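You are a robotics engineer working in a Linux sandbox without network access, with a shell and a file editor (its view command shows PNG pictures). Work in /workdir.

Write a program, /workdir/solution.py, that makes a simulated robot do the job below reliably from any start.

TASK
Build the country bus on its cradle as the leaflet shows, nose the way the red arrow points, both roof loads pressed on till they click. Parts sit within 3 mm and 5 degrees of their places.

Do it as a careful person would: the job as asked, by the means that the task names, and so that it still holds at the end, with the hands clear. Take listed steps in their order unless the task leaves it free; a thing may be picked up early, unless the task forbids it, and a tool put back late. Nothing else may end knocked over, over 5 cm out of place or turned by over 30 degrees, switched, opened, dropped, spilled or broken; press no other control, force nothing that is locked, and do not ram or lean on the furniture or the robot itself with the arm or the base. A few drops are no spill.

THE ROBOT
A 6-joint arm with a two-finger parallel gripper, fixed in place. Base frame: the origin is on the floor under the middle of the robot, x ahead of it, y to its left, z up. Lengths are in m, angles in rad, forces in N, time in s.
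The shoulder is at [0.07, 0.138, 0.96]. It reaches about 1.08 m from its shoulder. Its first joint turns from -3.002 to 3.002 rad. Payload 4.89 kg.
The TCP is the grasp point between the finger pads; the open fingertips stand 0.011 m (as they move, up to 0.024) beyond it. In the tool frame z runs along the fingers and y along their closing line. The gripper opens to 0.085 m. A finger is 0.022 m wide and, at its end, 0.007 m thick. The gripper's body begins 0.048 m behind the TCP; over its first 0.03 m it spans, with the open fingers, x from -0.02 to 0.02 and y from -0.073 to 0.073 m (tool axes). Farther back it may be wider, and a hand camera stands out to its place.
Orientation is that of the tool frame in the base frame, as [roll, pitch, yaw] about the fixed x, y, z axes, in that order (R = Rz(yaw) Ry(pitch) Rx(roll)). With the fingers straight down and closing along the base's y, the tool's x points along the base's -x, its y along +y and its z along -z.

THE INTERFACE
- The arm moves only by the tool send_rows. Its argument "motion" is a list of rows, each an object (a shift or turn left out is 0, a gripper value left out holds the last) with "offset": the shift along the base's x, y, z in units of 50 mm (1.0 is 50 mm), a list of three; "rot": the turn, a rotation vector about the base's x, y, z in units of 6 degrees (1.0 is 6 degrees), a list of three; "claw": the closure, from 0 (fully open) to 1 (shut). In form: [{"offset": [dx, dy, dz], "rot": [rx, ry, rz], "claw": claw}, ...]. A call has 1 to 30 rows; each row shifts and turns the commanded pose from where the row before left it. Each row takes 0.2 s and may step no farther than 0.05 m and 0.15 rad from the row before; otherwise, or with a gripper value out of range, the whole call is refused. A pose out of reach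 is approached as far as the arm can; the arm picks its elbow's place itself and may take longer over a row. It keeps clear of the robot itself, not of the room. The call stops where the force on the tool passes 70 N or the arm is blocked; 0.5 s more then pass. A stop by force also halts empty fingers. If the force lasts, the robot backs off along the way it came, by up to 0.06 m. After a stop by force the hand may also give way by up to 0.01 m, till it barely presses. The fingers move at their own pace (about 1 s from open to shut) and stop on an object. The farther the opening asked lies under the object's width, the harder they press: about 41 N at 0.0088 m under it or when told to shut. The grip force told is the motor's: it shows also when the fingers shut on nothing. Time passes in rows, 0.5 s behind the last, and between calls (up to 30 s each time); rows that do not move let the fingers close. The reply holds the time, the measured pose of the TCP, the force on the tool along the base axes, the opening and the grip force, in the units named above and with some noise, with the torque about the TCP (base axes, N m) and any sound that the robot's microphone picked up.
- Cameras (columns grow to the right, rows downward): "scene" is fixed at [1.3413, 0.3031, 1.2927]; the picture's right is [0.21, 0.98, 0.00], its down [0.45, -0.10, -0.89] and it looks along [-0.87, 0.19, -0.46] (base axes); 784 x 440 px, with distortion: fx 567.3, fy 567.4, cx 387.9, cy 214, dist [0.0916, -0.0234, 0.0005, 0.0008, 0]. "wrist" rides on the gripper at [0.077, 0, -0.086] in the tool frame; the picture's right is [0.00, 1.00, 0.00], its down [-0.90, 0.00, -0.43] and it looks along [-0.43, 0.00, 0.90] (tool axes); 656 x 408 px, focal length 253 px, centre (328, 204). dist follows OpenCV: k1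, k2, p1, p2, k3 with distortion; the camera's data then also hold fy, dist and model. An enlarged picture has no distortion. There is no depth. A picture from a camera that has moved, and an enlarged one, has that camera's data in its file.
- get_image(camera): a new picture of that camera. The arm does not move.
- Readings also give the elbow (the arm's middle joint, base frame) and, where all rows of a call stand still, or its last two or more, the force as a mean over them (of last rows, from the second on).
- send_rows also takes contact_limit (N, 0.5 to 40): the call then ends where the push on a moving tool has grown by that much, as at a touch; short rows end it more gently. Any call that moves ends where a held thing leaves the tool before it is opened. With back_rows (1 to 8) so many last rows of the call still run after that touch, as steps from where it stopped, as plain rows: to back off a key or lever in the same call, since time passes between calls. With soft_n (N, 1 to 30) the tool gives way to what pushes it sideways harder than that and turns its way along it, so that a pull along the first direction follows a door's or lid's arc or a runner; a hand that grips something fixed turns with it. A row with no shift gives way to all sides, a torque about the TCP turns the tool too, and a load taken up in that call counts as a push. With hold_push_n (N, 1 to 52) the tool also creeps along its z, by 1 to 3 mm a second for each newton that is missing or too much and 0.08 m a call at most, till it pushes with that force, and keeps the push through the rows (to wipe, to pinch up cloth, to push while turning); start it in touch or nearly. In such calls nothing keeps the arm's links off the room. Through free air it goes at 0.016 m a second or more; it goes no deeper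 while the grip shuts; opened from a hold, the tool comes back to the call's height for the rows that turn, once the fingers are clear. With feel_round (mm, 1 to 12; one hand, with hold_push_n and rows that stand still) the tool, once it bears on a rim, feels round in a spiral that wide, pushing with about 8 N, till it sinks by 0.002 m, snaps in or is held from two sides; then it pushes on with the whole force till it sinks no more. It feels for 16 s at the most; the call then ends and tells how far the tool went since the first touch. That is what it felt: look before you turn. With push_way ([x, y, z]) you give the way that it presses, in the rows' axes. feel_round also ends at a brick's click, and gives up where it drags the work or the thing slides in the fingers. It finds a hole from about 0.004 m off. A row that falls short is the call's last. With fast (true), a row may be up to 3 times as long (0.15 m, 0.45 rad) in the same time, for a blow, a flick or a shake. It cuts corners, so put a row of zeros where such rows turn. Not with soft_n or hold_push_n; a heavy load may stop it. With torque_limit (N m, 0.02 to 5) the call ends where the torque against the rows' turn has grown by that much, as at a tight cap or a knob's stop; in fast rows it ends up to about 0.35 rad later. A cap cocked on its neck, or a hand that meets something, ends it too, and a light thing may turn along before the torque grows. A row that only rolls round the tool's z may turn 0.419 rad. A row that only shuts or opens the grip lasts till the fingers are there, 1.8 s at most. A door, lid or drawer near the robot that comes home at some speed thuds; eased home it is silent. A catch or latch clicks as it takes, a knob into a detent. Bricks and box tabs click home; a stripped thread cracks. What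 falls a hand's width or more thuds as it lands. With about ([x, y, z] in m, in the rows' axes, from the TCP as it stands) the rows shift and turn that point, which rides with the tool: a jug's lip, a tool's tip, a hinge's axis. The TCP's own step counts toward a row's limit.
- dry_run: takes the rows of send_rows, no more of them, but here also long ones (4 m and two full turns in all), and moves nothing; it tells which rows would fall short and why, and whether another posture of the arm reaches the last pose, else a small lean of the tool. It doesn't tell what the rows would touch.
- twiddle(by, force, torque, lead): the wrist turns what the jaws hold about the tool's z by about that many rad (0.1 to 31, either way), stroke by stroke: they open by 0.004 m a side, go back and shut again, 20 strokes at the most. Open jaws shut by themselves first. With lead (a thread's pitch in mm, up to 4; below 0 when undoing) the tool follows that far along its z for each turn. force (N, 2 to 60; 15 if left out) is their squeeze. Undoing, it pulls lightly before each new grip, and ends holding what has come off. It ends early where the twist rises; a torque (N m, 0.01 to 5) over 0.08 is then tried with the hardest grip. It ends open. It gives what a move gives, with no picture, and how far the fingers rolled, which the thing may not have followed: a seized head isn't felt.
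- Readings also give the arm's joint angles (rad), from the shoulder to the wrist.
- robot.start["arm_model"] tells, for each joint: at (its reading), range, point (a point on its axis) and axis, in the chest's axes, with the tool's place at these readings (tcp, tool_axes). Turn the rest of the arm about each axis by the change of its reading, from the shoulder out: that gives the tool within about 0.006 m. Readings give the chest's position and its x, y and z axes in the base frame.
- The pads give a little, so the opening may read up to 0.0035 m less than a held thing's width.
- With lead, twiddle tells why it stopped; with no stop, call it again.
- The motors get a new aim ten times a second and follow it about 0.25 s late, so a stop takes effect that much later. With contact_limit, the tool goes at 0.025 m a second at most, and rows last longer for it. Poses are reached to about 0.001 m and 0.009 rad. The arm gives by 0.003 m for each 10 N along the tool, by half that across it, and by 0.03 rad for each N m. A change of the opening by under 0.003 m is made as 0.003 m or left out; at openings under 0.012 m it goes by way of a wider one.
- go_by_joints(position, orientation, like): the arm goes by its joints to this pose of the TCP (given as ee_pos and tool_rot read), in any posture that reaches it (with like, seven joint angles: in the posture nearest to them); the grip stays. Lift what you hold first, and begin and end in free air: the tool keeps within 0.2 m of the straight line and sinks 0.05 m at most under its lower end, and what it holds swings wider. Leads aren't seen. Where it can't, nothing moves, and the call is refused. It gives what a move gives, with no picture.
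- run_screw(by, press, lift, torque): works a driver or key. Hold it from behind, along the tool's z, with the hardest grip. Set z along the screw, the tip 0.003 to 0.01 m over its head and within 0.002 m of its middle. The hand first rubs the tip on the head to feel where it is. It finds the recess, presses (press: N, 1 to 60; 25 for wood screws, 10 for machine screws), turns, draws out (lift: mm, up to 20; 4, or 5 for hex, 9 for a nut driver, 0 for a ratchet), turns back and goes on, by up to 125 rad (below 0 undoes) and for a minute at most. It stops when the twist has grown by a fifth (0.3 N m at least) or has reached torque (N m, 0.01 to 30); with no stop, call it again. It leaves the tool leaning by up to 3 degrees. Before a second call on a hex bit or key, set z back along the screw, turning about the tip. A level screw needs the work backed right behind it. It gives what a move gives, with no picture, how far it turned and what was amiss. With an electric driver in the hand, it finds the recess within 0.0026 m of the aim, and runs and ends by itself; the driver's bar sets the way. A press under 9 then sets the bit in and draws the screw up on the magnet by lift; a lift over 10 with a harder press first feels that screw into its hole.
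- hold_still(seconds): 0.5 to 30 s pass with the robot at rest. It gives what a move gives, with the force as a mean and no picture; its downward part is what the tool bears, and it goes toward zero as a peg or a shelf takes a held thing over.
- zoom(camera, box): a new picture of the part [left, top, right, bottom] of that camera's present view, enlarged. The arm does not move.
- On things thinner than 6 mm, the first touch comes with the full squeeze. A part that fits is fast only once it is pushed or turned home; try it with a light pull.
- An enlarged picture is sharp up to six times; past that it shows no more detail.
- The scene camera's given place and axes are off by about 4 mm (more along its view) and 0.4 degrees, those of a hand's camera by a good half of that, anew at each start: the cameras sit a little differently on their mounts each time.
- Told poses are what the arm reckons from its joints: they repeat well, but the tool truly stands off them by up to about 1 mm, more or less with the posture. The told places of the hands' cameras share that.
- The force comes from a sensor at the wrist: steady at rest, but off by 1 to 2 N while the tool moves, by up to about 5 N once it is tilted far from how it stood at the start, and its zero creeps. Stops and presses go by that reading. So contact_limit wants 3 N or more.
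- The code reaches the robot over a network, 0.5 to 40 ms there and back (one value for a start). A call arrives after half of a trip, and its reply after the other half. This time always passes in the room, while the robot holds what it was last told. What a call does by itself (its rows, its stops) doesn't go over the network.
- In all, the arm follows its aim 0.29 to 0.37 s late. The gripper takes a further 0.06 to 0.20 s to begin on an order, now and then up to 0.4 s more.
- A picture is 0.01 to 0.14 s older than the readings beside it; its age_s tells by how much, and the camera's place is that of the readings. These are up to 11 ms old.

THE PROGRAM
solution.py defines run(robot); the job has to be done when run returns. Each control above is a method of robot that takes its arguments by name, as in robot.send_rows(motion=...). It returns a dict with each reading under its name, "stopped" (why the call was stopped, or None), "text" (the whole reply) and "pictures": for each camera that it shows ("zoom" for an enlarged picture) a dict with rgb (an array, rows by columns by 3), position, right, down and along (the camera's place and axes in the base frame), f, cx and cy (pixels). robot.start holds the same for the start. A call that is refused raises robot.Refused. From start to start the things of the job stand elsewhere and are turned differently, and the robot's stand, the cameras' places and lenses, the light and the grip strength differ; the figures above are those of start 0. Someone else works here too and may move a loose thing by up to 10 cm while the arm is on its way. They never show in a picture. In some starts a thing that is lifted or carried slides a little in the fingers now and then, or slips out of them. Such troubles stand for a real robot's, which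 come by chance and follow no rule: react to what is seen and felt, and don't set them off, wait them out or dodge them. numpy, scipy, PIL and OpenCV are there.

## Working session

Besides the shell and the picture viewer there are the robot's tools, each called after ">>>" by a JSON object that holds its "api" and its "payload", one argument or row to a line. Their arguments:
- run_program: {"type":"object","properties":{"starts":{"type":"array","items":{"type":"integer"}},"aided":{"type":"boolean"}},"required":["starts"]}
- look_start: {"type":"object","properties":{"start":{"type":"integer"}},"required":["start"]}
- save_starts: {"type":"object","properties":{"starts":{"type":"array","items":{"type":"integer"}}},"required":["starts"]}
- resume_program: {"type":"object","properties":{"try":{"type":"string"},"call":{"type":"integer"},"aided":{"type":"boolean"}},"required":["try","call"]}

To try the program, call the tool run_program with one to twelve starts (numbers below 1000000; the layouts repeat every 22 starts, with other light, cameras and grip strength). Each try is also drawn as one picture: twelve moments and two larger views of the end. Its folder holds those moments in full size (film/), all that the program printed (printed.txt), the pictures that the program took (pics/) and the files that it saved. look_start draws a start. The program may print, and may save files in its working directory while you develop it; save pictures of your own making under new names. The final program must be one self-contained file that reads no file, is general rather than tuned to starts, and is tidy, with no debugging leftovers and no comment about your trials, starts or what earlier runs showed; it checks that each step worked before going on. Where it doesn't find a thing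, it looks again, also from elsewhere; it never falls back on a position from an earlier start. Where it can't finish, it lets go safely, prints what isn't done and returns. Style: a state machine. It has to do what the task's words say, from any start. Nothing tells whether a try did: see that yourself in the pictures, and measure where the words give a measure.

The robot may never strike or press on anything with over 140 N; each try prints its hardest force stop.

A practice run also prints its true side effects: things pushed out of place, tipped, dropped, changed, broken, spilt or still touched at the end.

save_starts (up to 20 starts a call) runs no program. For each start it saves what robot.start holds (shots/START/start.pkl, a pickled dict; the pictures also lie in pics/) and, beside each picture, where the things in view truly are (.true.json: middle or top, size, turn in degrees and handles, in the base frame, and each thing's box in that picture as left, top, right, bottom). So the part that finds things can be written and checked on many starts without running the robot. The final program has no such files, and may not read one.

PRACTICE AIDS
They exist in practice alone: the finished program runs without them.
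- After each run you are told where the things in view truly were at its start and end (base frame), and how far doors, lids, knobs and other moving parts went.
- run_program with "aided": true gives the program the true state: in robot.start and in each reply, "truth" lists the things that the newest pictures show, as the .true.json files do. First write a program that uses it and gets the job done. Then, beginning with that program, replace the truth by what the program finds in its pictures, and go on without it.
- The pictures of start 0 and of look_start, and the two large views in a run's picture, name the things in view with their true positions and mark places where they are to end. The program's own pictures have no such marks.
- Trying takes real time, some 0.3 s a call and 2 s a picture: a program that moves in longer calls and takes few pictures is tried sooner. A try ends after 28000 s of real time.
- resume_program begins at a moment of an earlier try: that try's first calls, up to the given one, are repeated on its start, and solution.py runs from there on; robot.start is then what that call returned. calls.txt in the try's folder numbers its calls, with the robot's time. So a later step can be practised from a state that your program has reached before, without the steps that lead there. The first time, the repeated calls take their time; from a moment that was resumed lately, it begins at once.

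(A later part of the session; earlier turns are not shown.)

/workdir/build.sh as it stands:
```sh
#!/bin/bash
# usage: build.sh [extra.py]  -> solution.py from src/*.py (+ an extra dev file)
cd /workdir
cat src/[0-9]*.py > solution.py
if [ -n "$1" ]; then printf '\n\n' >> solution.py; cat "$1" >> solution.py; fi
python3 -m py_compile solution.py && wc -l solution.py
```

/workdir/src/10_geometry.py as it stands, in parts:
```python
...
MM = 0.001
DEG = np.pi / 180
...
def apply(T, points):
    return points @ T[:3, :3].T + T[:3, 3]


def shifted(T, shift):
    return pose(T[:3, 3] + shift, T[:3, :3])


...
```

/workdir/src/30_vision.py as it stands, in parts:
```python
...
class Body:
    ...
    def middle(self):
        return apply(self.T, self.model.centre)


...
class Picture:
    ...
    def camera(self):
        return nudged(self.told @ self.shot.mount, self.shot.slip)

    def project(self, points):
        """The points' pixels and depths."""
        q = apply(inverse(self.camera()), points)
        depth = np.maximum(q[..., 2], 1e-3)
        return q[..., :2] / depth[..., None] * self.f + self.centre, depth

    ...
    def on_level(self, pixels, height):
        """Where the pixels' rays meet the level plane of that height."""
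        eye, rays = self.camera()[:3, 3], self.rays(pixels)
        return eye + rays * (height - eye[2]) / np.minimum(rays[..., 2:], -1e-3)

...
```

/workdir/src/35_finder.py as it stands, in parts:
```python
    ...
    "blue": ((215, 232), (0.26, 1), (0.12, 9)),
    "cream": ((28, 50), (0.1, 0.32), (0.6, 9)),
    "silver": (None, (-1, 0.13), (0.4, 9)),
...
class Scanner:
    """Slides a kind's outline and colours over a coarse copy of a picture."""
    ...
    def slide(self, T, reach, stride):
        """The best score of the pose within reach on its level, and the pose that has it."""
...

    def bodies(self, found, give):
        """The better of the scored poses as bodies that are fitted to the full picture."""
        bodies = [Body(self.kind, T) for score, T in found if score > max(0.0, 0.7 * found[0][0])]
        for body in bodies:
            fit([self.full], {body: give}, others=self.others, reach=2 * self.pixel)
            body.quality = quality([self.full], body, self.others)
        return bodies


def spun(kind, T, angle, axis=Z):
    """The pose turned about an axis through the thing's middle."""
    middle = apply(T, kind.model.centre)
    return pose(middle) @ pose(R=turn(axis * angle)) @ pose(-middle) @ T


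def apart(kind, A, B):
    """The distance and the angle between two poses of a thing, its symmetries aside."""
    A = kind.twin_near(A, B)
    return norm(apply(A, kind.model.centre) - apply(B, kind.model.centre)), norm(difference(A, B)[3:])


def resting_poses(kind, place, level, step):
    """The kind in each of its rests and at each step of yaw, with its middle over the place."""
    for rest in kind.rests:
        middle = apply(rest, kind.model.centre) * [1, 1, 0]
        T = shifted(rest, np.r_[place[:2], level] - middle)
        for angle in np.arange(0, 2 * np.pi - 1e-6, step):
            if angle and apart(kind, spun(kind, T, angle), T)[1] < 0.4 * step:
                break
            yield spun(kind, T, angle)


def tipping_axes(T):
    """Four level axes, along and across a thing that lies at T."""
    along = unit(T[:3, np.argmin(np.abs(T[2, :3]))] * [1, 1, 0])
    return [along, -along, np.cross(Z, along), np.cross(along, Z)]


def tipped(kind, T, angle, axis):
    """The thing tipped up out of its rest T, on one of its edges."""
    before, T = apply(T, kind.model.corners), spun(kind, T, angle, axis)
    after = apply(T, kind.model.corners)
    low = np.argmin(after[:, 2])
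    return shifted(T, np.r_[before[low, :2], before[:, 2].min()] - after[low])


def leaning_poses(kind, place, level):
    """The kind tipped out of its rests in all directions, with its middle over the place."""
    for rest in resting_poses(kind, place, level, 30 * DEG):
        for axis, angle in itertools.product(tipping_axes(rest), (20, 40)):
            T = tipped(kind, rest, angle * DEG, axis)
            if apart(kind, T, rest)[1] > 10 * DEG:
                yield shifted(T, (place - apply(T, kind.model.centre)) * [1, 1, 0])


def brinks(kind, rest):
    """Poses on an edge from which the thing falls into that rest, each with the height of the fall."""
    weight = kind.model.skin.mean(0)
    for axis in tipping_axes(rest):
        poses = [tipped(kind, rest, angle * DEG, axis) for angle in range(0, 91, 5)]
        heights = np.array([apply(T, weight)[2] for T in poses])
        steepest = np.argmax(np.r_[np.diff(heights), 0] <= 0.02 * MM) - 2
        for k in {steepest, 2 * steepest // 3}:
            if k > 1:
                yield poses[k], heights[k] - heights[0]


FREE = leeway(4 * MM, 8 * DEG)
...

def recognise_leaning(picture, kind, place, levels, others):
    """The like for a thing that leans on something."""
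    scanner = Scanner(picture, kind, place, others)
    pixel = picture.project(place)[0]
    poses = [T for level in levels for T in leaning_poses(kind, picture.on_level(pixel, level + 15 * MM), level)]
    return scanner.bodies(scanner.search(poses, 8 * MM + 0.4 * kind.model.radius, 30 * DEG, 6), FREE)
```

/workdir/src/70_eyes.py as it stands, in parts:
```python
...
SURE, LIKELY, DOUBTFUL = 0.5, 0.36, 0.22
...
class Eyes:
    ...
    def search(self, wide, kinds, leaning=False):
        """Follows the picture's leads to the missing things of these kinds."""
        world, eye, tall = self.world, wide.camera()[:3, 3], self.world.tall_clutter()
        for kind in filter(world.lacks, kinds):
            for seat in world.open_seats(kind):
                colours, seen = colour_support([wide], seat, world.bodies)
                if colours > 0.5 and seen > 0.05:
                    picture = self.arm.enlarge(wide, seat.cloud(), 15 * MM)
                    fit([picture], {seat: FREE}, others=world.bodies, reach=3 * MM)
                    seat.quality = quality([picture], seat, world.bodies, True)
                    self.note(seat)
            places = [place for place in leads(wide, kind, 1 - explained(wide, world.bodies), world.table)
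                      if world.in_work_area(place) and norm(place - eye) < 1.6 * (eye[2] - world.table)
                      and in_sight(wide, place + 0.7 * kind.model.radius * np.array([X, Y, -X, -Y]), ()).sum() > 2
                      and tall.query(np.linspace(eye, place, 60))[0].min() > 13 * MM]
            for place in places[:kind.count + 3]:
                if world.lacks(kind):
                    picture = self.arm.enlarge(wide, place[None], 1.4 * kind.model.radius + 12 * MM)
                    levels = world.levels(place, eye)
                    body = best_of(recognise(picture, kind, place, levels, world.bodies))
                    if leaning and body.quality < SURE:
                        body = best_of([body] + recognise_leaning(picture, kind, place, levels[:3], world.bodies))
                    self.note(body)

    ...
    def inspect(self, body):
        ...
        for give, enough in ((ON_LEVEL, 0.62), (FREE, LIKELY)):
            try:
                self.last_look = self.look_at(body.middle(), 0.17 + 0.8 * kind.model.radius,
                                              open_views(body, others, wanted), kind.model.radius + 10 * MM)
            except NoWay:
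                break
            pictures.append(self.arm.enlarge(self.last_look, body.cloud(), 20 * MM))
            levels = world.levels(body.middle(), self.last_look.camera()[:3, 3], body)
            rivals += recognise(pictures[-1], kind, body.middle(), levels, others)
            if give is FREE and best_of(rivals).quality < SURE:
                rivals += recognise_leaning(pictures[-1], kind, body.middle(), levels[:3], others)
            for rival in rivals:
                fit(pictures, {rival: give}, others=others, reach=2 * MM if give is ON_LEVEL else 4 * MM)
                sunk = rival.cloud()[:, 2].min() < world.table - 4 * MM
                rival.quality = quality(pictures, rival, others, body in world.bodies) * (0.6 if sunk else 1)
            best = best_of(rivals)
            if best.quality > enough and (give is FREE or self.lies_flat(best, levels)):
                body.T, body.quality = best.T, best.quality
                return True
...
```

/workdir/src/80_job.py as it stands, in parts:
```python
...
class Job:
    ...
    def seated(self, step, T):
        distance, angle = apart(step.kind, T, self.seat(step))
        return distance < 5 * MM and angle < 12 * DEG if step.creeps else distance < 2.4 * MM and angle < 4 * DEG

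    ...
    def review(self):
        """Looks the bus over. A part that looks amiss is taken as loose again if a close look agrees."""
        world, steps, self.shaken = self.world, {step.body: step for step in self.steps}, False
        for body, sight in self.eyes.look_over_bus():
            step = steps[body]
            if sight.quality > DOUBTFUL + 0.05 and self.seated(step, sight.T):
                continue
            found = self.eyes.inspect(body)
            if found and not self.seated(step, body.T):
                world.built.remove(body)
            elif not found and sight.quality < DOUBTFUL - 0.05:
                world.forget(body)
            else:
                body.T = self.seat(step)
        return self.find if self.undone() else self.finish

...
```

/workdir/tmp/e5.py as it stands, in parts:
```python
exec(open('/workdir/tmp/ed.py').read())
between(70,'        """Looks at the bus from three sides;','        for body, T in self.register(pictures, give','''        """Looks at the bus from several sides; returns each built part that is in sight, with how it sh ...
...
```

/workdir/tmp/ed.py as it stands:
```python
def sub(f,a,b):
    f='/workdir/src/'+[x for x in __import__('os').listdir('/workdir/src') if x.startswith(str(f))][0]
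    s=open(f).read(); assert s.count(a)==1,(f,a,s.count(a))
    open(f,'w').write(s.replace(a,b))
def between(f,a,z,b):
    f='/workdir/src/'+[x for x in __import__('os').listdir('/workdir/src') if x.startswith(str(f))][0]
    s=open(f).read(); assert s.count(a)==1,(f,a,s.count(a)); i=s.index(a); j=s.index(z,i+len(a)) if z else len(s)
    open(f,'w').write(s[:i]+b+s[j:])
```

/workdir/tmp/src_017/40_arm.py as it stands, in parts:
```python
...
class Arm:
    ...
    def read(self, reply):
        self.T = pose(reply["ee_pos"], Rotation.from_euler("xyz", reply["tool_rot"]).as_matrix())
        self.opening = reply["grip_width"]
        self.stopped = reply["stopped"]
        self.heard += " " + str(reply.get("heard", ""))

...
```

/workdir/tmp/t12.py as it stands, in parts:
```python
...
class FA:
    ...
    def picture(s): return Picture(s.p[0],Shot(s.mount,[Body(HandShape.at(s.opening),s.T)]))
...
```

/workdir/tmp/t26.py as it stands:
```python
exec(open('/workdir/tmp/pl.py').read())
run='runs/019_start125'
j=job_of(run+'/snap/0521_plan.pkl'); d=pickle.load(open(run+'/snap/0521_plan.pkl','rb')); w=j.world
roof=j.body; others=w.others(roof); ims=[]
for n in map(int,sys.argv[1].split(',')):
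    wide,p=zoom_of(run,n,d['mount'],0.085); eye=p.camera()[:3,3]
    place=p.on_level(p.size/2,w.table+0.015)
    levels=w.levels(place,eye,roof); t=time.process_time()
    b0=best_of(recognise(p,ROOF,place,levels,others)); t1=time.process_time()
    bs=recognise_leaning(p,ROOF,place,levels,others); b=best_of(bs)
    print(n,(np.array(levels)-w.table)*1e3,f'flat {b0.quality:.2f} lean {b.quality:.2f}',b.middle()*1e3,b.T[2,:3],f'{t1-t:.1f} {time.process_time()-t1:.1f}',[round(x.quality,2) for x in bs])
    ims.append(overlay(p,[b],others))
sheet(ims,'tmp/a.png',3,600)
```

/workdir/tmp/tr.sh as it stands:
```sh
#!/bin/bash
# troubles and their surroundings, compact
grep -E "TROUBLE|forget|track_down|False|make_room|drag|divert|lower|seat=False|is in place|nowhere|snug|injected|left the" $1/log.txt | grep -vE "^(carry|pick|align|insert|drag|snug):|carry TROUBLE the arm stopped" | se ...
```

View /workdir/tmp/a.png

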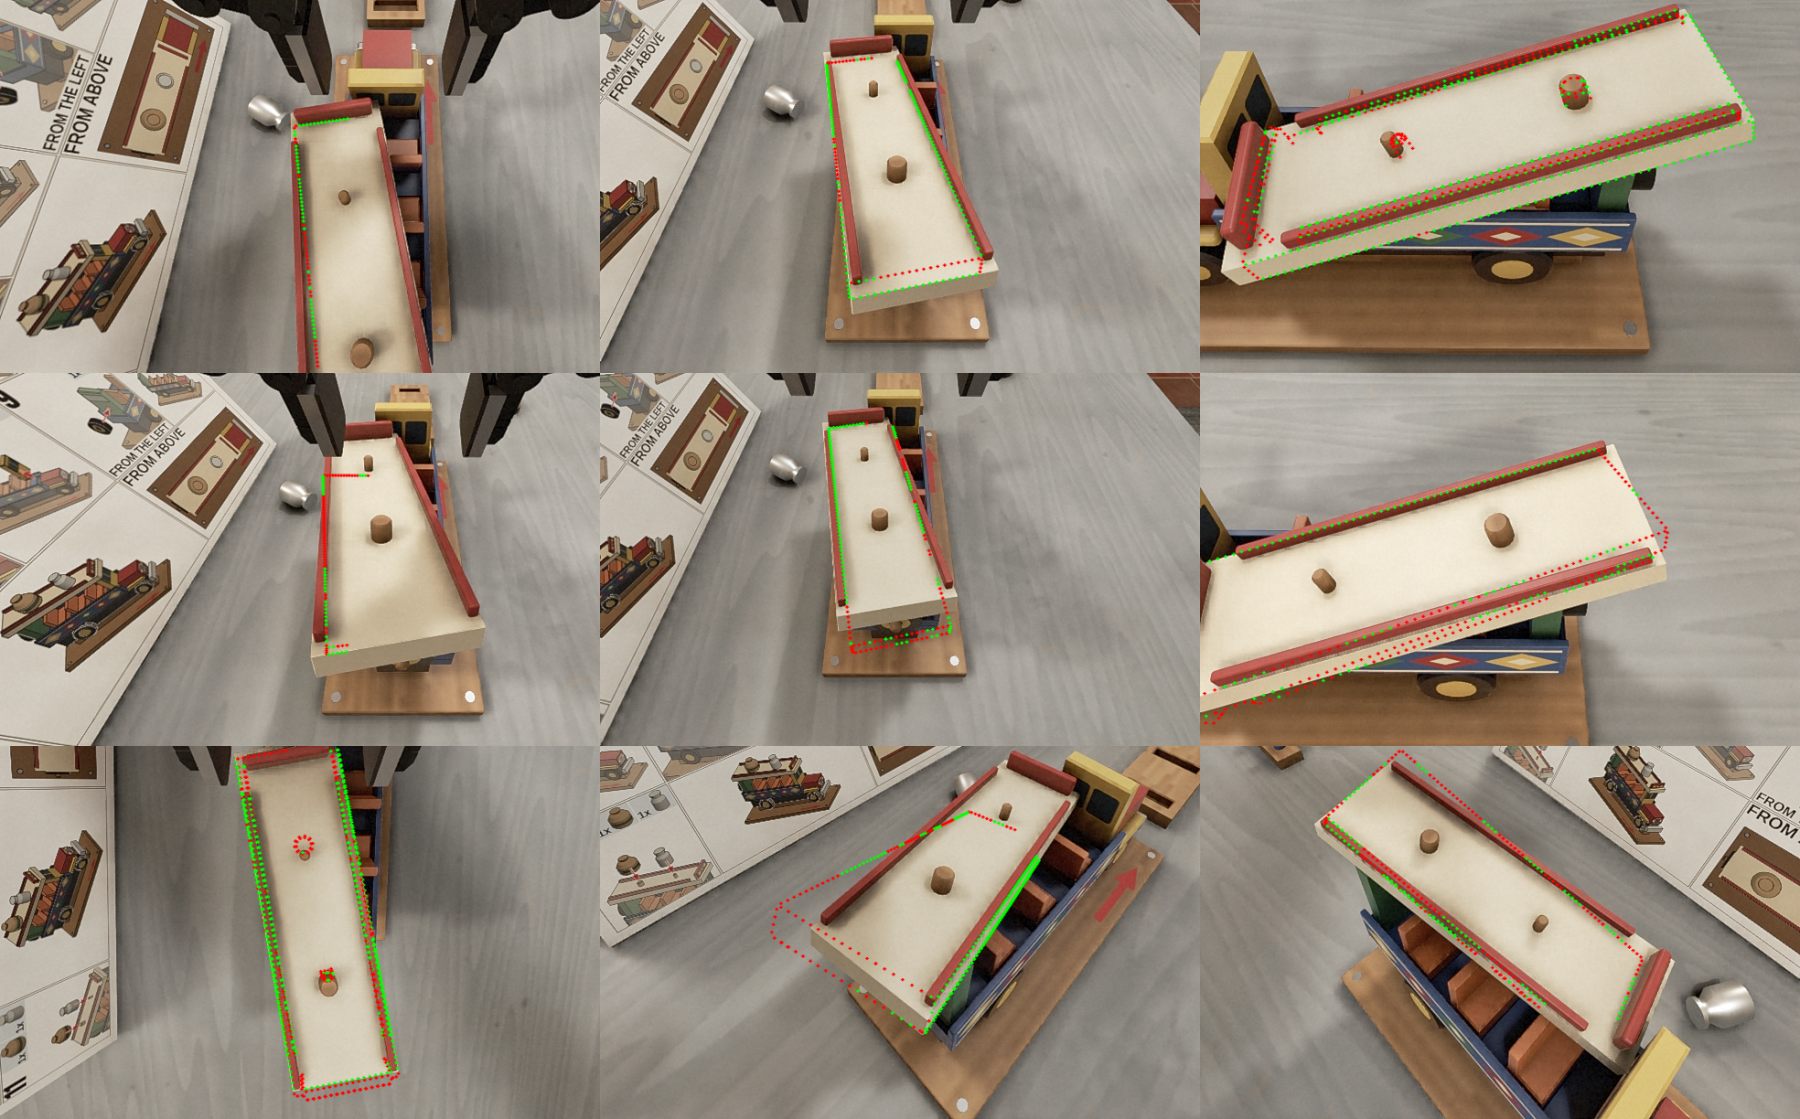

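```bash
cd /workdir && cp -r src tmp/src_019 && python3 - <<'EOF'
exec(open('tmp/ed.py').read())
sub(35,'''    "cream": ((28, 50), (0.1, 0.32), (0.6, 9)),''','''    "cream": ((28, 50), (0.1, 0.32), (0.35, 9)),''')
sub(35,'''    def bodies(self, found, give):''','''    def climb(self, best):
        """Turns a scored pose every way and moves it along the sight, in ever finer steps, while its score grows."""
        for step in np.array([12, 12, 6, 6, 3, 3]) * DEG:
            for move in range(4):
                T = best[1]
                sight = apply(T, self.kind.model.centre) - self.picture.camera()[:3, 3]
                tries = [spun(self.kind, T, s, T[:3, move]) if move < 3 else shifted(T, 0.3 * s * sight) for s in (-step, step)]
                best = max([best] + [self.slide(T, 5.1 * self.pixel, 1) for T in tries], key=lambda item: item[0])
        return best

    def bodies(self, found, give):''')
between(35,'def leaning_poses(','def brinks','''def leaning_poses(kind, rest, place, level):
    """The kind tipped out of that rest in all directions, with its middle over the place."""
    for flat in resting_poses(kind, place, level, 30 * DEG, [rest]):
        for axis, angle in itertools.product(tipping_axes(flat), (20, 40)):
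            T = tipped(kind, flat, angle * DEG, axis)
            if apart(kind, T, flat)[1] > 10 * DEG:
                yield shifted(T, (place - apply(T, kind.model.centre)) * [1, 1, 0])


''')
sub(35,'''def resting_poses(kind, place, level, step):
    """The kind in each of its rests and at each step of yaw, with its middle over the place."""
    for rest in kind.rests:''','''def resting_poses(kind, place, level, step, rests=None):
    """The kind in each of its rests and at each step of yaw, with its middle over the place."""
    for rest in rests or kind.rests:''')
between(35,'def recognise_leaning(',None,'''def recognise_leaning(picture, kind, place, levels, others):
    """The like for a thing that leans on something."""
    scanner, pixel, found = Scanner(picture, kind, place, others), picture.project(place)[0], []
    levels = np.linspace(min(levels), max(levels), int(np.ptp(levels) / (35 * MM)) + 1)
    for rest in kind.rests:
        poses = [T for level in levels for T in leaning_poses(kind, rest, picture.on_level(pixel, level + 15 * MM), level)]
        found += map(scanner.climb, scanner.search(poses, 8 * MM + 0.4 * kind.model.radius, 30 * DEG, 3))
    return scanner.bodies(sorted(found, key=lambda item: -item[0])[:6], FREE)
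''')
sub(70,"recognise_leaning(picture, kind, place, levels[:3], world.bodies)","recognise_leaning(picture, kind, place, levels, world.bodies)")
sub(70,"body.middle(), levels[:3], others)","body.middle(), levels, others)")
sub(80,"if found and not self.seated(step, body.T):","if found and not self.seated(step, body.T) and body.quality > min(SURE, sight.quality + 0.15):")
EOF
OMP_NUM_THREADS=1 python3 tmp/t26.py 515,519,523,532,536,540,546,549,568
```

```text
515 [0.] flat 0.08 lean 0.63 [337.333 599.51  827.966] [-0.152 -0.106 -0.983] 0.6 2.3 [np.float64(0.19), np.float64(0.34), np.float64(0.3), np.float64(0.28), np.float64(0.63), np.float64(0.26)]
519 [  0.     25.876  31.939  66.026  75.865  84.511 108.106 133.948  56.636  61.878] flat 0.23 lean 0.37 [325.636 591.56  873.291] [-0.174  0.047  0.984] 4.3 4.7 [np.float64(0.37), np.float64(0.2), np.float64(0.23), np.float64(0.21), np.float64(0.17)]
523 [ 0.     9.799 25.829 66.013 75.846 86.601 32.633 56.631 38.772] flat 0.24 lean 0.85 [328.004 591.964 876.247] [-0.223  0.042  0.974] 3.7 3.7 [np.float64(0.85), np.float64(0.38)]
532 [0.] flat 0.12 lean 0.23 [355.126 603.832 799.179] [-0.216  0.042 -0.976] 0.6 2.4 [np.float64(0.05), np.float64(0.12), np.float64(0.17), np.float64(0.23), np.float64(0.11), np.float64(0.23)]
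536 [  0.     25.829  65.997  75.771  84.508 108.093 133.932  32.633  56.591  61.878  38.772] flat 0.19 lean 0.76 [328.015 591.457 876.292] [-0.228  0.033  0.973] 4.7 4.7 [np.float64(0.76), np.float64(0.38), np.float64(0.25)]
540 [  0.      9.72   65.948  75.752 108.012  56.556] flat 0.25 lean 0.38 [327.95  592.377 874.693] [-0.015  0.124  0.992] 2.6 4.9 [np.float64(0.31), np.float64(0.38), np.float64(0.32), np.float64(0.32), np.float64(0.27), np.float64(0.21)]
546 [ 0.     9.722 65.964 75.749 86.565] flat 0.19 lean 0.51 [325.18  591.168 876.015] [-0.185  0.034  0.982] 2.3 3.9 [np.float64(0.51), np.float64(0.33)]
549 [  0.      9.833  75.758  86.565 133.938 109.618] flat 0.30 lean 0.27 [310.896 597.852 853.645] [ 0.377  0.63  -0.678] 2.8 4.9 [np.float64(0.19), np.float64(0.14), np.float64(0.23), np.float64(0.26), np.float64(0.27), np.float64(0.24)]
568 [  0.      9.846  66.074  75.883  84.53  108.106] flat 0.21 lean 0.42 [326.684 594.137 868.785] [-0.315  0.029  0.949] 2.6 4.5 [np.float64(0.35), np.float64(0.27), np.float64(0.42), np.float64(0.28), np.float64(0.23), np.float64(0.25)]
```

View /workdir/tmp/a.png

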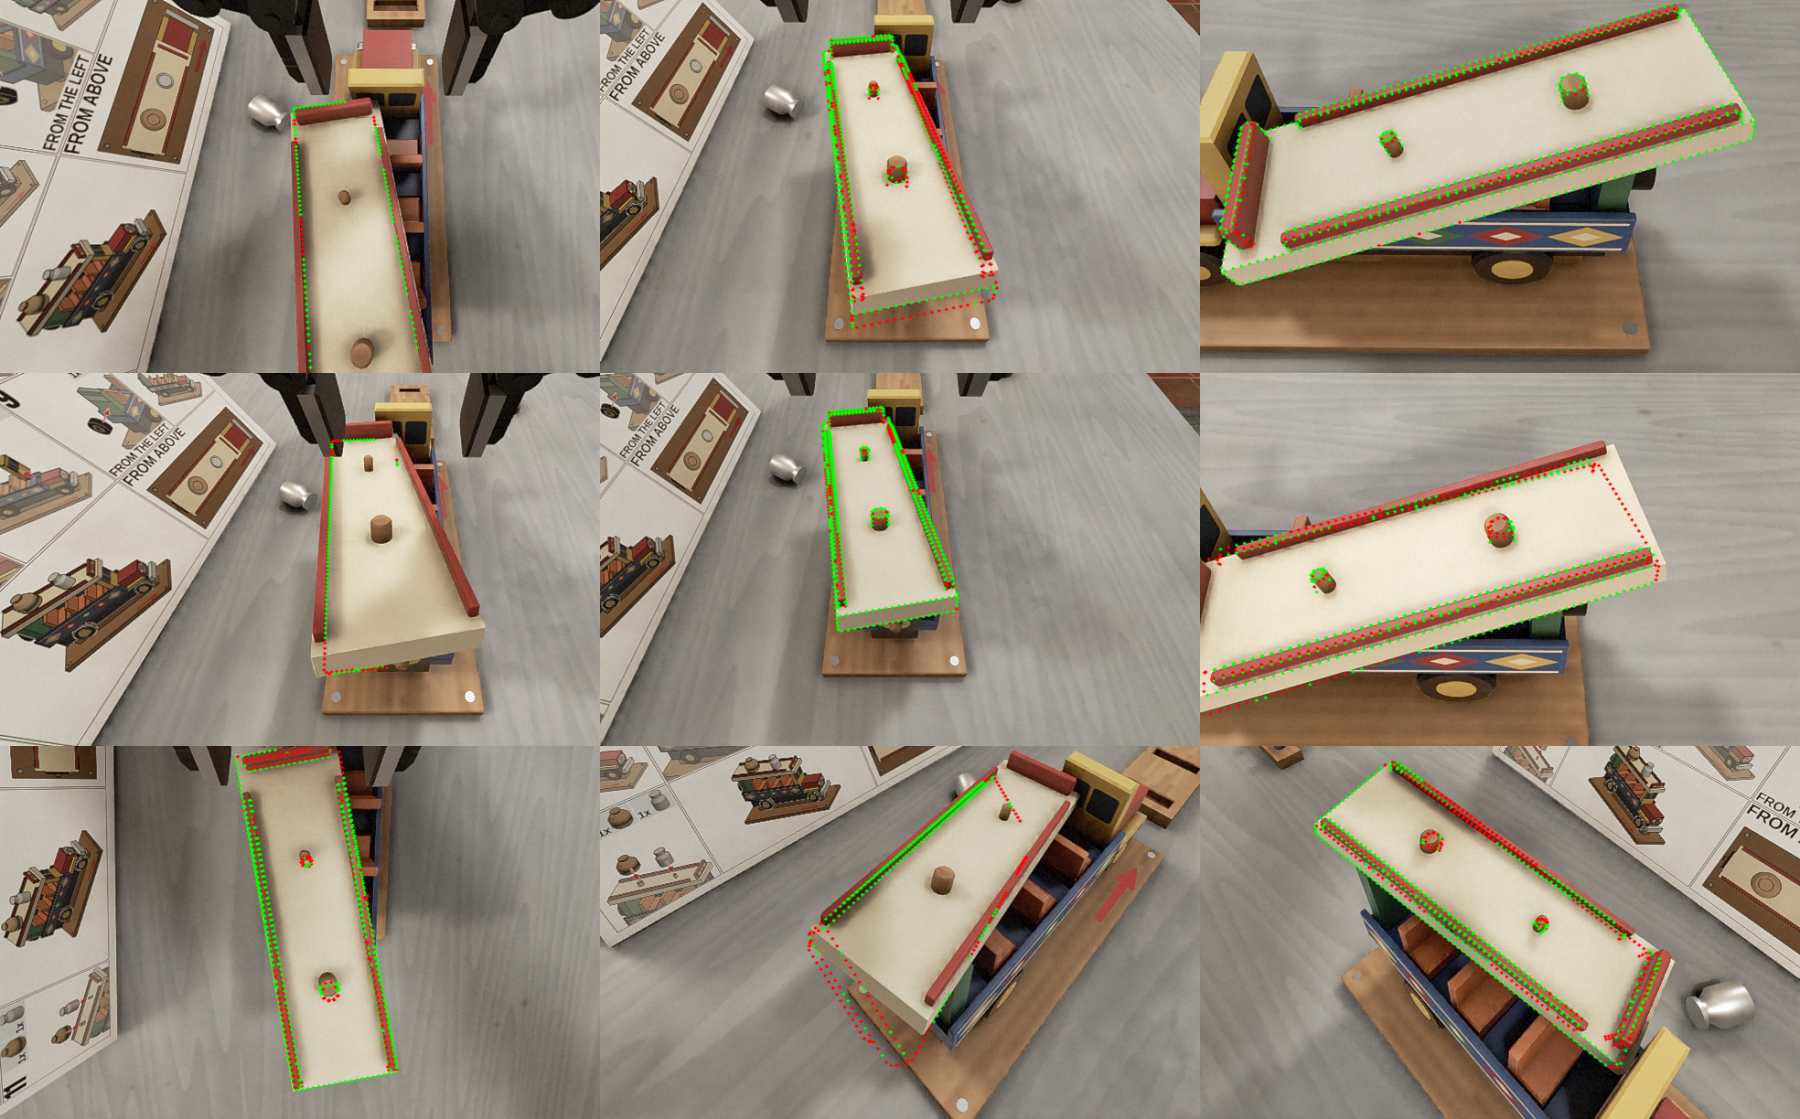

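```bash
cd /workdir && sed -i 's/np.array(\[12, 12, 6, 6, 3, 3\]) \* DEG/np.repeat([12, 6, 3, 1.5], 2) * DEG/' src/35_finder.py && OMP_NUM_THREADS=1 python3 tmp/t26.py 515,519,523,532,536,540,546,549,568 | cut -c1-4,5-400 | sed 's/\[np.*//; s/\[ *0\.[^]]*\] flat/flat/' ; ./build.sh tmp/dev.py
```

```text
515 flat 0.08 lean 0.63 [337.333 599.51  827.966] [-0.152 -0.106 -0.983] 0.6 2.4 
519 flat 0.23 lean 0.37 [325.636 591.56  873.291] [-0.174  0.047  0.984] 3.9 4.9 
523 flat 0.24 lean 0.85 [328.004 591.964 876.247] [-0.223  0.042  0.974] 3.9 4.2 
532 flat 0.12 lean 0.17 [352.121 603.215 813.027] [ 0.29  -0.252 -0.923] 0.6 2.7 
536 flat 0.19 lean 0.76 [328.01  591.457 876.299] [-0.228  0.033  0.973] 4.6 4.9 
540 flat 0.25 lean 0.36 [327.952 592.239 874.458] [-0.022  0.123  0.992] 2.6 4.9 
546 flat 0.19 lean 0.50 [325.177 591.168 876.003] [-0.185  0.032  0.982] 2.1 4.0 
549 flat 0.30 lean 0.29 [321.897 598.758 853.181] [-0.196 -0.638 -0.744] 2.7 5.1 
568 flat 0.21 lean 0.42 [326.502 594.166 868.623] [-0.314  0.028  0.949] 2.5 5.0 
2629 solution.py
```

>>> {"api": "run_program", "payload": {
  "starts": [126,127,128,129,130,131,132,133]
}}

```text
start 126: the program ran to its end; ended at 1003 s after 622 calls; force stops 0; side effects: none; picture: runs/020_start126/film.png
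truly, at the start (base frame, m): bus chassis middle [0.454, 0.473, 0.759], turned 170.0 degrees; wheel set middle [0.223, 0.673, 0.76], turned 133.0 degrees; wheel set middle [0.379, 0.335, 0.76], turned 43.0 degrees; bus bumper middle [0.409, 0.68, 0.747], turned 41.0 degrees; bus bonnet middle [0.264, 0.455, 0.754], turned 92.0 degrees; bus body middle [0.848, 0.455, 0.755], turned -83.0 degrees; bus bench middle [0.712, 0.459, 0.761], turned -150.0 degrees; bus bench middle [0.5, 0.38, 0.761], turned -116.0 degrees; bus bench middle [0.516, 0.693, 0.761], turned 24.0 degrees; windscreen panel middle [0.623, 0.565, 0.78], turned 0.0 degrees; tail board middle [0.672, 0.305, 0.774], turned 6.0 degrees; spare wheel middle [0.582, 0.594, 0.756], turned 90.0 degrees; bus roof middle [0.105, 0.588, 0.753], turned -88.0 degrees; toy milk churn middle [0.67, 0.659, 0.753], turned -80.0 degrees; toy coffee sack middle [0.835, 0.682, 0.757], turned -142.0 degrees
truly, at the end (base frame, m): bus chassis middle [0.43, 0.575, 0.785], turned 0.0 degrees; wheel set middle [0.362, 0.575, 0.776], turned 0.0 degrees; wheel set middle [0.515, 0.575, 0.776], turned -180.0 degrees; bus bumper middle [0.541, 0.574, 0.784], turned 0.0 degrees; bus bonnet middle [0.517, 0.575, 0.811], turned 0.0 degrees; bus body middle [0.398, 0.575, 0.812], turned 0.0 degrees; bus bench middle [0.44, 0.576, 0.827], turned 1.0 degrees; bus bench middle [0.398, 0.576, 0.827], turned 0.0 degrees; bus bench middle [0.356, 0.576, 0.827], turned 1.0 degrees; windscreen panel middle [0.477, 0.575, 0.84], turned 0.0 degrees; tail board middle [0.311, 0.576, 0.84], turned 0.0 degrees; spare wheel middle [0.307, 0.576, 0.833], turned 0.0 degrees; bus roof middle [0.398, 0.576, 0.881], turned 0.0 degrees;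 toy milk churn middle [0.428, 0.576, 0.898], turned -176.0 degrees; toy coffee sack middle [0.358, 0.576, 0.897], turned 92.0 degrees; leaflet middle [0.431, 0.865, 0.873], turned -4.0 degrees
The bus is built.

start 127: the program ran to its end; ended at 1028 s after 658 calls; force stops 0; side effects: none; picture: runs/020_start127/film.png
truly, at the start (base frame, m): bus chassis middle [0.386, 0.469, 0.759], turned 2.0 degrees; wheel set middle [0.345, 0.335, 0.76], turned 12.0 degrees; wheel set middle [0.066, 0.587, 0.76], turned -175.0 degrees; bus bumper middle [0.171, 0.588, 0.747], turned 135.0 degrees; bus bonnet middle [0.167, 0.394, 0.754], turned -146.0 degrees; bus body middle [0.804, 0.609, 0.755], turned -96.0 degrees; bus bench middle [0.64, 0.489, 0.761], turned 65.0 degrees; bus bench middle [0.847, 0.426, 0.761], turned 163.0 degrees; bus bench middle [0.427, 0.388, 0.761], turned 136.0 degrees; windscreen panel middle [0.573, 0.565, 0.78], turned 0.0 degrees; tail board middle [0.567, 0.373, 0.774], turned 115.0 degrees; spare wheel middle [0.683, 0.784, 0.755], turned -50.0 degrees; bus roof middle [0.117, 0.772, 0.753], turned 91.0 degrees; toy milk churn middle [0.639, 0.35, 0.753], turned 80.0 degrees; toy coffee sack middle [0.521, 0.691, 0.757], turned 54.0 degrees
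truly, at the end (base frame, m): bus chassis middle [0.379, 0.574, 0.785], turned 0.0 degrees; wheel set middle [0.311, 0.574, 0.776], turned 0.0 degrees; wheel set middle [0.464, 0.575, 0.776], turned 0.0 degrees; bus bumper middle [0.491, 0.575, 0.784], turned 0.0 degrees; bus bonnet middle [0.467, 0.574, 0.811], turned 0.0 degrees; bus body middle [0.349, 0.575, 0.812], turned 0.0 degrees; bus bench middle [0.348, 0.575, 0.827], turned 0.0 degrees; bus bench middle [0.391, 0.575, 0.827], turned 0.0 degrees; bus bench middle [0.306, 0.574, 0.827], turned 0.0 degrees; windscreen panel middle [0.428, 0.575, 0.84], turned 0.0 degrees; tail board middle [0.262, 0.575, 0.84], turned 0.0 degrees; spare wheel middle [0.258, 0.575, 0.833], turned 0.0 degrees; bus roof middle [0.348, 0.575, 0.881], turned 0.0 degrees; toy milk churn middle [0.378, 0.575, 0.898], turned -89.0 degrees; toy coffee sack middle [0.308, 0.576, 0.897], turned -45.0 degrees; leaflet middle [0.411, 0.864, 0.873], turned -2.0 degrees
The bus is built.

start 128: the program ran to its end; ended at 865 s after 557 calls; force stops 0; side effects: bus axle0 on the floor; picture: runs/020_start128/film.png
truly, at the start (base frame, m): bus chassis middle [0.215, 0.567, 0.759], turned -41.0 degrees; wheel set middle [0.064, 0.492, 0.76], turned -65.0 degrees; wheel set middle [0.185, 0.464, 0.76], turned 29.0 degrees; bus bumper middle [0.217, 0.726, 0.747], turned -32.0 degrees; bus bonnet middle [0.008, 0.814, 0.754], turned 94.0 degrees; bus body middle [0.575, 0.219, 0.755], turned 45.0 degrees; bus bench middle [0.701, 0.487, 0.761], turned -96.0 degrees; bus bench middle [0.444, 0.344, 0.761], turned 126.0 degrees; bus bench middle [0.328, 0.44, 0.761], turned -18.0 degrees; windscreen panel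 middle [0.486, 0.454, 0.78], turned -45.0 degrees; tail board middle [0.36, 0.211, 0.774], turned 113.0 degrees; spare wheel middle [0.439, 0.617, 0.755], turned 99.0 degrees; bus roof middle [0.19, 0.871, 0.753], turned 60.0 degrees; toy milk churn middle [0.446, 0.185, 0.753], turned -55.0 degrees; toy coffee sack middle [0.411, 0.408, 0.757], turned 98.0 degrees
truly, at the end (base frame, m): bus chassis middle [0.357, 0.597, 0.785], turned -45.0 degrees; wheel set middle [0.309, 0.646, 0.776], turned -45.0 degrees; bus bumper middle [0.217, 0.726, 0.747], turned -32.0 degrees; bus bonnet middle [0.008, 0.814, 0.754], turned 94.0 degrees; bus body middle [0.575, 0.219, 0.755], turned 45.0 degrees; bus bench middle [0.701, 0.487, 0.761], turned -96.0 degrees; bus bench middle [0.444, 0.344, 0.761], turned 126.0 degrees; bus bench middle [0.328, 0.44, 0.761], turned -18.0 degrees; windscreen panel middle [0.486, 0.454, 0.78], turned -45.0 degrees; tail board middle [0.36, 0.211, 0.774], turned 113.0 degrees; spare wheel middle [0.439, 0.617, 0.755], turned 99.0 degrees; bus roof middle [0.19, 0.871, 0.753], turned 60.0 degrees; toy milk churn middle [0.446, 0.185, 0.753], turned -55.0 degrees; toy coffee sack middle [0.411, 0.408, 0.757], turned 98.0 degrees; lacquer tin middle [0.781, 0.279, 0.771], turned -45.0 degrees; lacquer tin middle [0.884, 0.361, 0.771], turned -45.0 degrees
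Not done: wheel set, bumper, bonnet, body, bench, bench, bench, tail board, windscreen, spare wheel, roof, sack, churn

start 129: the program ran to its end; ended at 651 s after 451 calls; force stops 0; side effects: none; picture: runs/020_start129/film.png
truly, at the start (base frame, m): bus chassis middle [0.357, 0.514, 0.759], turned -2.0 degrees; wheel set middle [0.215, 0.445, 0.76], turned 65.0 degrees; wheel set middle [0.163, 0.728, 0.76], turned -90.0 degrees; bus bumper middle [0.232, 0.731, 0.747], turned 16.0 degrees; bus bonnet middle [0.122, 0.554, 0.754], turned 173.0 degrees; bus body middle [0.731, 0.812, 0.755], turned -58.0 degrees; bus bench middle [0.712, 0.469, 0.761], turned 124.0 degrees; bus bench middle [0.374, 0.722, 0.761], turned 138.0 degrees; bus bench middle [0.343, 0.379, 0.761], turned -3.0 degrees; windscreen panel middle [0.523, 0.615, 0.78], turned 0.0 degrees; tail board middle [0.536, 0.533, 0.774], turned 152.0 degrees; spare wheel middle [0.481, 0.739, 0.755], turned 45.0 degrees; bus roof middle [0.033, 0.702, 0.753], turned 102.0 degrees; toy milk churn middle [0.553, 0.416, 0.753], turned 147.0 degrees; toy coffee sack middle [0.753, 0.61, 0.757], turned 121.0 degrees
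truly, at the end (base frame, m): bus chassis middle [0.33, 0.625, 0.785], turned 0.0 degrees; wheel set middle [0.416, 0.625, 0.776], turned 180.0 degrees; wheel set middle [0.262, 0.625, 0.776], turned 0.0 degrees; bus bumper middle [0.442, 0.624, 0.784], turned 0.0 degrees; bus bonnet middle [0.418, 0.624, 0.811], turned 0.0 degrees; bus body middle [0.72, 0.885, 0.755], turned -57.0 degrees; bus bench middle [0.712, 0.469, 0.761], turned 124.0 degrees; bus bench middle [0.374, 0.722, 0.761], turned 138.0 degrees; bus bench middle [0.343, 0.379, 0.761], turned -3.0 degrees; windscreen panel middle [0.523, 0.615, 0.78], turned 0.0 degrees; tail board middle [0.536, 0.533, 0.774], turned 152.0 degrees; spare wheel middle [0.481, 0.739, 0.755], turned 45.0 degrees; bus roof middle [0.033, 0.702, 0.753], turned 102.0 degrees; toy milk churn middle [0.553, 0.416, 0.753], turned 147.0 degrees; toy coffee sack middle [0.753, 0.61, 0.757], turned 121.0 degrees; lacquer tin middle [0.855, 0.7, 0.771], turned 0.0 degrees
Not done: body, bench, bench, bench, tail board, windscreen, spare wheel, roof, sack, churn

start 130: the program ran to its end; ended at 1056 s after 713 calls; force stops 0; side effects: none; picture: runs/020_start130/film.png
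truly, at the start (base frame, m): bus chassis middle [0.31, 0.459, 0.759], turned 1.0 degrees; wheel set middle [0.11, 0.471, 0.76], turned 126.0 degrees; wheel set middle [0.018, 0.463, 0.76], turned -17.0 degrees; bus bumper middle [0.296, 0.688, 0.747], turned 85.0 degrees; bus bonnet middle [0.181, 0.355, 0.754], turned -77.0 degrees; bus body middle [0.687, 0.321, 0.755], turned 83.0 degrees; bus bench middle [0.707, 0.697, 0.761], turned 95.0 degrees; bus bench middle [0.502, 0.667, 0.761], turned 109.0 degrees; bus bench middle [0.668, 0.458, 0.761], turned 23.0 degrees; windscreen panel middle [0.523, 0.565, 0.78], turned 0.0 degrees; tail board middle [0.56, 0.445, 0.774], turned 99.0 degrees; spare wheel middle [0.728, 0.594, 0.755], turned -148.0 degrees; bus roof middle [0.058, 0.739, 0.753], turned -73.0 degrees; toy milk churn middle [0.318, 0.346, 0.753], turned 49.0 degrees; toy coffee sack middle [0.413, 0.69, 0.757], turned -42.0 degrees
truly, at the end (base frame, m): bus chassis middle [0.33, 0.575, 0.785], turned 0.0 degrees; wheel set middle [0.262, 0.575, 0.776], turned 0.0 degrees; wheel set middle [0.415, 0.575, 0.776], turned -180.0 degrees; bus bumper middle [0.441, 0.575, 0.784], turned 0.0 degrees; bus bonnet middle [0.417, 0.575, 0.811], turned 0.0 degrees; bus body middle [0.299, 0.575, 0.812], turned 0.0 degrees; bus bench middle [0.341, 0.575, 0.827], turned 0.0 degrees; bus bench middle [0.257, 0.575, 0.827], turned 0.0 degrees; bus bench middle [0.298, 0.575, 0.827], turned 0.0 degrees; windscreen panel middle [0.378, 0.574, 0.84], turned 0.0 degrees; tail board middle [0.212, 0.576, 0.84], turned 0.0 degrees; bus roof middle [0.299, 0.575, 0.881], turned -1.0 degrees; toy milk churn middle [0.329, 0.575, 0.898], turned -68.0 degrees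; toy coffee sack middle [0.259, 0.576, 0.897], turned -94.0 degrees; leaflet middle [0.388, 0.851, 0.873], turned -2.0 degrees
The bus is built.

start 131: the program ran to its end; ended at 1619 s after 1170 calls; force stops 0; side effects: none; picture: runs/020_start131/film.png
truly, at the start (base frame, m): bus chassis middle [0.354, 0.559, 0.759], turned 178.0 degrees; wheel set middle [0.436, 0.779, 0.76], turned 154.0 degrees; wheel set middle [0.376, 0.455, 0.76], turned -156.0 degrees; bus bumper middle [0.07, 0.743, 0.747], turned 167.0 degrees; bus bonnet middle [0.176, 0.749, 0.754], turned -171.0 degrees; bus body middle [0.785, 0.654, 0.755], turned 73.0 degrees; bus bench middle [0.582, 0.532, 0.761], turned -88.0 degrees; bus bench middle [0.772, 0.459, 0.761], turned 103.0 degrees; bus bench middle [0.455, 0.472, 0.761], turned 21.0 degrees; windscreen panel middle [0.573, 0.665, 0.78], turned 0.0 degrees; tail board middle [0.671, 0.783, 0.774], turned -148.0 degrees; spare wheel middle [0.564, 0.778, 0.755], turned 84.0 degrees; bus roof middle [0.077, 0.525, 0.753], turned 102.0 degrees; toy milk churn middle [0.324, 0.772, 0.753], turned 44.0 degrees; toy coffee sack middle [0.619, 0.474, 0.757], turned 38.0 degrees; baluster middle [-0.032, 0.71, 0.765], turned 0.0 degrees
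truly, at the end (base frame, m): bus chassis middle [0.381, 0.674, 0.785], turned 0.0 degrees; wheel set middle [0.312, 0.675, 0.776], turned 0.0 degrees; wheel set middle [0.466, 0.675, 0.776], turned 0.0 degrees; bus bumper middle [0.492, 0.675, 0.784], turned 0.0 degrees; bus bonnet middle [0.468, 0.676, 0.811], turned 3.0 degrees; bus body middle [0.35, 0.595, 0.769], turned -178.0 degrees; bus bench middle [0.352, 0.572, 0.766], turned 6.0 degrees; bus bench middle [0.399, 0.561, 0.765], turned 17.0 degrees; bus bench middle [0.314, 0.552, 0.763], turned 17.0 degrees; windscreen panel middle [0.419, 0.536, 0.763], turned 151.0 degrees; tail board middle [0.268, 0.556, 0.766], turned 11.0 degrees; spare wheel middle [0.259, 0.675, 0.766], turned -1.0 degrees; bus roof middle [0.077, 0.525, 0.753], turned 102.0 degrees; toy milk churn middle [0.317, 0.773, 0.752], turned 123.0 degrees; toy coffee sack middle [0.619, 0.474, 0.757], turned 38.0 degrees; leaflet middle [0.366, 0.965, 0.873], turned 5.0 degrees
Not done: spare wheel, roof, sack, churn

start 132: the program ran to its end; ended at 6162 s after 2240 calls; force stops 0; side effects: none; picture: runs/020_start132/film.png
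truly, at the start (base frame, m): bus chassis middle [0.411, 0.34, 0.759], turned -145.0 degrees; wheel set middle [0.188, 0.635, 0.76], turned -131.0 degrees; wheel set middle [0.165, 0.38, 0.76], turned 163.0 degrees; bus bumper middle [0.407, 0.684, 0.747], turned -158.0 degrees; bus bonnet middle [0.029, 0.414, 0.754], turned -157.0 degrees; bus body middle [0.753, 0.699, 0.755], turned -117.0 degrees; bus bench middle [0.64, 0.714, 0.761], turned -147.0 degrees; bus bench middle [0.82, 0.509, 0.761], turned -51.0 degrees; bus bench middle [0.515, 0.474, 0.761], turned -154.0 degrees; windscreen panel middle [0.573, 0.565, 0.78], turned 0.0 degrees; tail board middle [0.475, 0.693, 0.774], turned 142.0 degrees; spare wheel middle [0.62, 0.367, 0.755], turned 57.0 degrees; bus roof middle [0.084, 0.527, 0.753], turned 10.0 degrees; toy milk churn middle [0.587, 0.449, 0.753], turned 57.0 degrees; toy coffee sack middle [0.563, 0.671, 0.757], turned -145.0 degrees; baluster middle [-0.032, 0.61, 0.765], turned 0.0 degrees
truly, at the end (base frame, m): bus chassis middle [0.411, 0.34, 0.759], turned -145.0 degrees; wheel set middle [0.188, 0.635, 0.76], turned -131.0 degrees; wheel set middle [0.165, 0.38, 0.76], turned 163.0 degrees; bus bumper middle [0.407, 0.684, 0.747], turned -158.0 degrees; bus bonnet middle [0.029, 0.414, 0.754], turned -157.0 degrees; bus body middle [0.753, 0.699, 0.755], turned -117.0 degrees; bus bench middle [0.64, 0.714, 0.761], turned -147.0 degrees; bus bench middle [0.82, 0.509, 0.761], turned -51.0 degrees; bus bench middle [0.515, 0.474, 0.761], turned -154.0 degrees; windscreen panel middle [0.573, 0.565, 0.78], turned 0.0 degrees; tail board middle [0.475, 0.693, 0.774], turned 142.0 degrees; spare wheel middle [0.62, 0.367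, 0.755], turned 57.0 degrees; bus roof middle [0.084, 0.527, 0.753], turned 10.0 degrees; toy milk churn middle [0.587, 0.449, 0.753], turned 57.0 degrees; toy coffee sack middle [0.563, 0.671, 0.757], turned -145.0 degrees
Not done: chassis, wheel set, wheel set, bumper, bonnet, body, bench, bench, bench, tail board, windscreen, spare wheel, roof, sack, churn

start 133: the program ran to its end; ended at 886 s after 572 calls; force stops 0; side effects: none; picture: runs/020_start133/film.png
truly, at the start (base frame, m): bus chassis middle [0.302, 0.478, 0.759], turned -1.0 degrees; wheel set middle [0.149, 0.357, 0.76], turned -104.0 degrees; wheel set middle [0.279, 0.364, 0.76], turned 161.0 degrees; bus bumper middle [0.176, 0.702, 0.747], turned 26.0 degrees; bus bonnet middle [0.009, 0.388, 0.754], turned -132.0 degrees; bus body middle [0.64, 0.714, 0.755], turned -179.0 degrees; bus bench middle [0.495, 0.677, 0.761], turned 59.0 degrees; bus bench middle [0.453, 0.402, 0.761], turned -137.0 degrees; bus bench middle [0.366, 0.392, 0.761], turned 24.0 degrees; windscreen panel middle [0.523, 0.565, 0.78], turned 0.0 degrees; tail board middle [0.661, 0.352, 0.774], turned 128.0 degrees; spare wheel middle [0.595, 0.472, 0.755], turned 176.0 degrees; bus roof middle [0.037, 0.62, 0.753], turned -91.0 degrees; toy milk churn middle [0.377, 0.714, 0.753], turned -157.0 degrees; toy coffee sack middle [0.575, 0.402, 0.757], turned -78.0 degrees
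truly, at the end (base frame, m): bus chassis middle [0.33, 0.575, 0.785], turned 0.0 degrees; wheel set middle [0.415, 0.575, 0.776], turned 180.0 degrees; wheel set middle [0.262, 0.576, 0.776], turned 0.0 degrees; bus bumper middle [0.441, 0.575, 0.784], turned 0.0 degrees; bus bonnet middle [0.417, 0.575, 0.811], turned 0.0 degrees; bus body middle [0.299, 0.575, 0.812], turned 180.0 degrees; bus bench middle [0.298, 0.575, 0.827], turned 0.0 degrees; bus bench middle [0.341, 0.575, 0.827], turned 0.0 degrees; bus bench middle [0.256, 0.575, 0.827], turned 0.0 degrees; windscreen panel middle [0.378, 0.575, 0.84], turned 0.0 degrees; tail board middle [0.211, 0.575, 0.84], turned 0.0 degrees; spare wheel middle [0.208, 0.575, 0.833], turned 0.0 degrees; bus roof middle [0.299, 0.575, 0.881], turned -1.0 degrees; toy milk churn middle [0.329, 0.575, 0.898], turned -90.0 degrees; toy coffee sack middle [0.259, 0.576, 0.897], turned 13.0 degrees; leaflet middle [0.42, 0.87, 0.873], turned 3.0 degrees
The bus is built.
```

```bash
cd /workdir; for s in 128 129; do echo "== $s"; bash tmp/tr.sh runs/020_start$s 150 | head -70; done
```

```text
== 128
  OK chassis
  OK wheel set
[ 195.5 #140] stop: injected: DROP
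[ 195.5 #140] forget wheel set [301.4 549.28 841.92]
[ 301.9 #214] inspect wheel set False q 0.26 [927.2 456.59 820.91] up [ 0.89 -0.01 -0.46] 
[ 360.4 #248] inspect wheel set False q 0.28 [ -15.02 1000.08 832.08] up [0.55 0.7 0.46] 
[ 414.7 #279] inspect wheel set False q 0.41 [436. 393.95 714.09] up [0.61 0.79 0.04] 
[ 423.9 #285] inspect wheel set False q 0.24 [428.41 749.77 808.2 ] up [-0.55 0.73 0.4 ] 
[ 553.0 #365] track_down wheel set True lacks True 
[ 856.3 #556] track_down wheel set True lacks True 
The wheel set is nowhere to be seen.
== 129
  OK chassis
  OK wheel set
  OK wheel set
[ 214.8 #184] stop: injected: DROP
[ 214.8 #184] forget bumper [334.76 696.67 837.51]
[ 228.7 #198] track_down bumper True lacks False 
  OK bumper
[ 301.4 #245] stop: injected: DROP
[ 301.4 #245] forget bonnet [216.4 594.93 845.5 ]
[ 308.3 #251] track_down bonnet True lacks False 
[ 328.6 #266] plan bonnet -> pick w54 c0.8+0.9+0.8 lean 30>38 open 68 seat=False
  OK bonnet
[ 414.6 #316] pick TROUBLE the body is not where it was
[ 425.4 #323] plan body -> make_room 
[ 425.4 #323] make_room body -> drag 
[ 425.4 #323] drag TROUBLE there is no clear way to press there
[ 439.6 #330] plan body -> make_room 
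[ 439.6 #330] make_room body -> drag 
[ 439.6 #330] drag TROUBLE there is no clear way to press there
[ 451.4 #337] plan body -> make_room 
[ 451.4 #337] make_room body -> drag 
[ 451.4 #337] drag TROUBLE there is no clear way to press there
[ 463.2 #344] plan body -> make_room 
[ 463.2 #344] make_room body -> drag 
[ 463.2 #344] drag TROUBLE there is no clear way to press there
```

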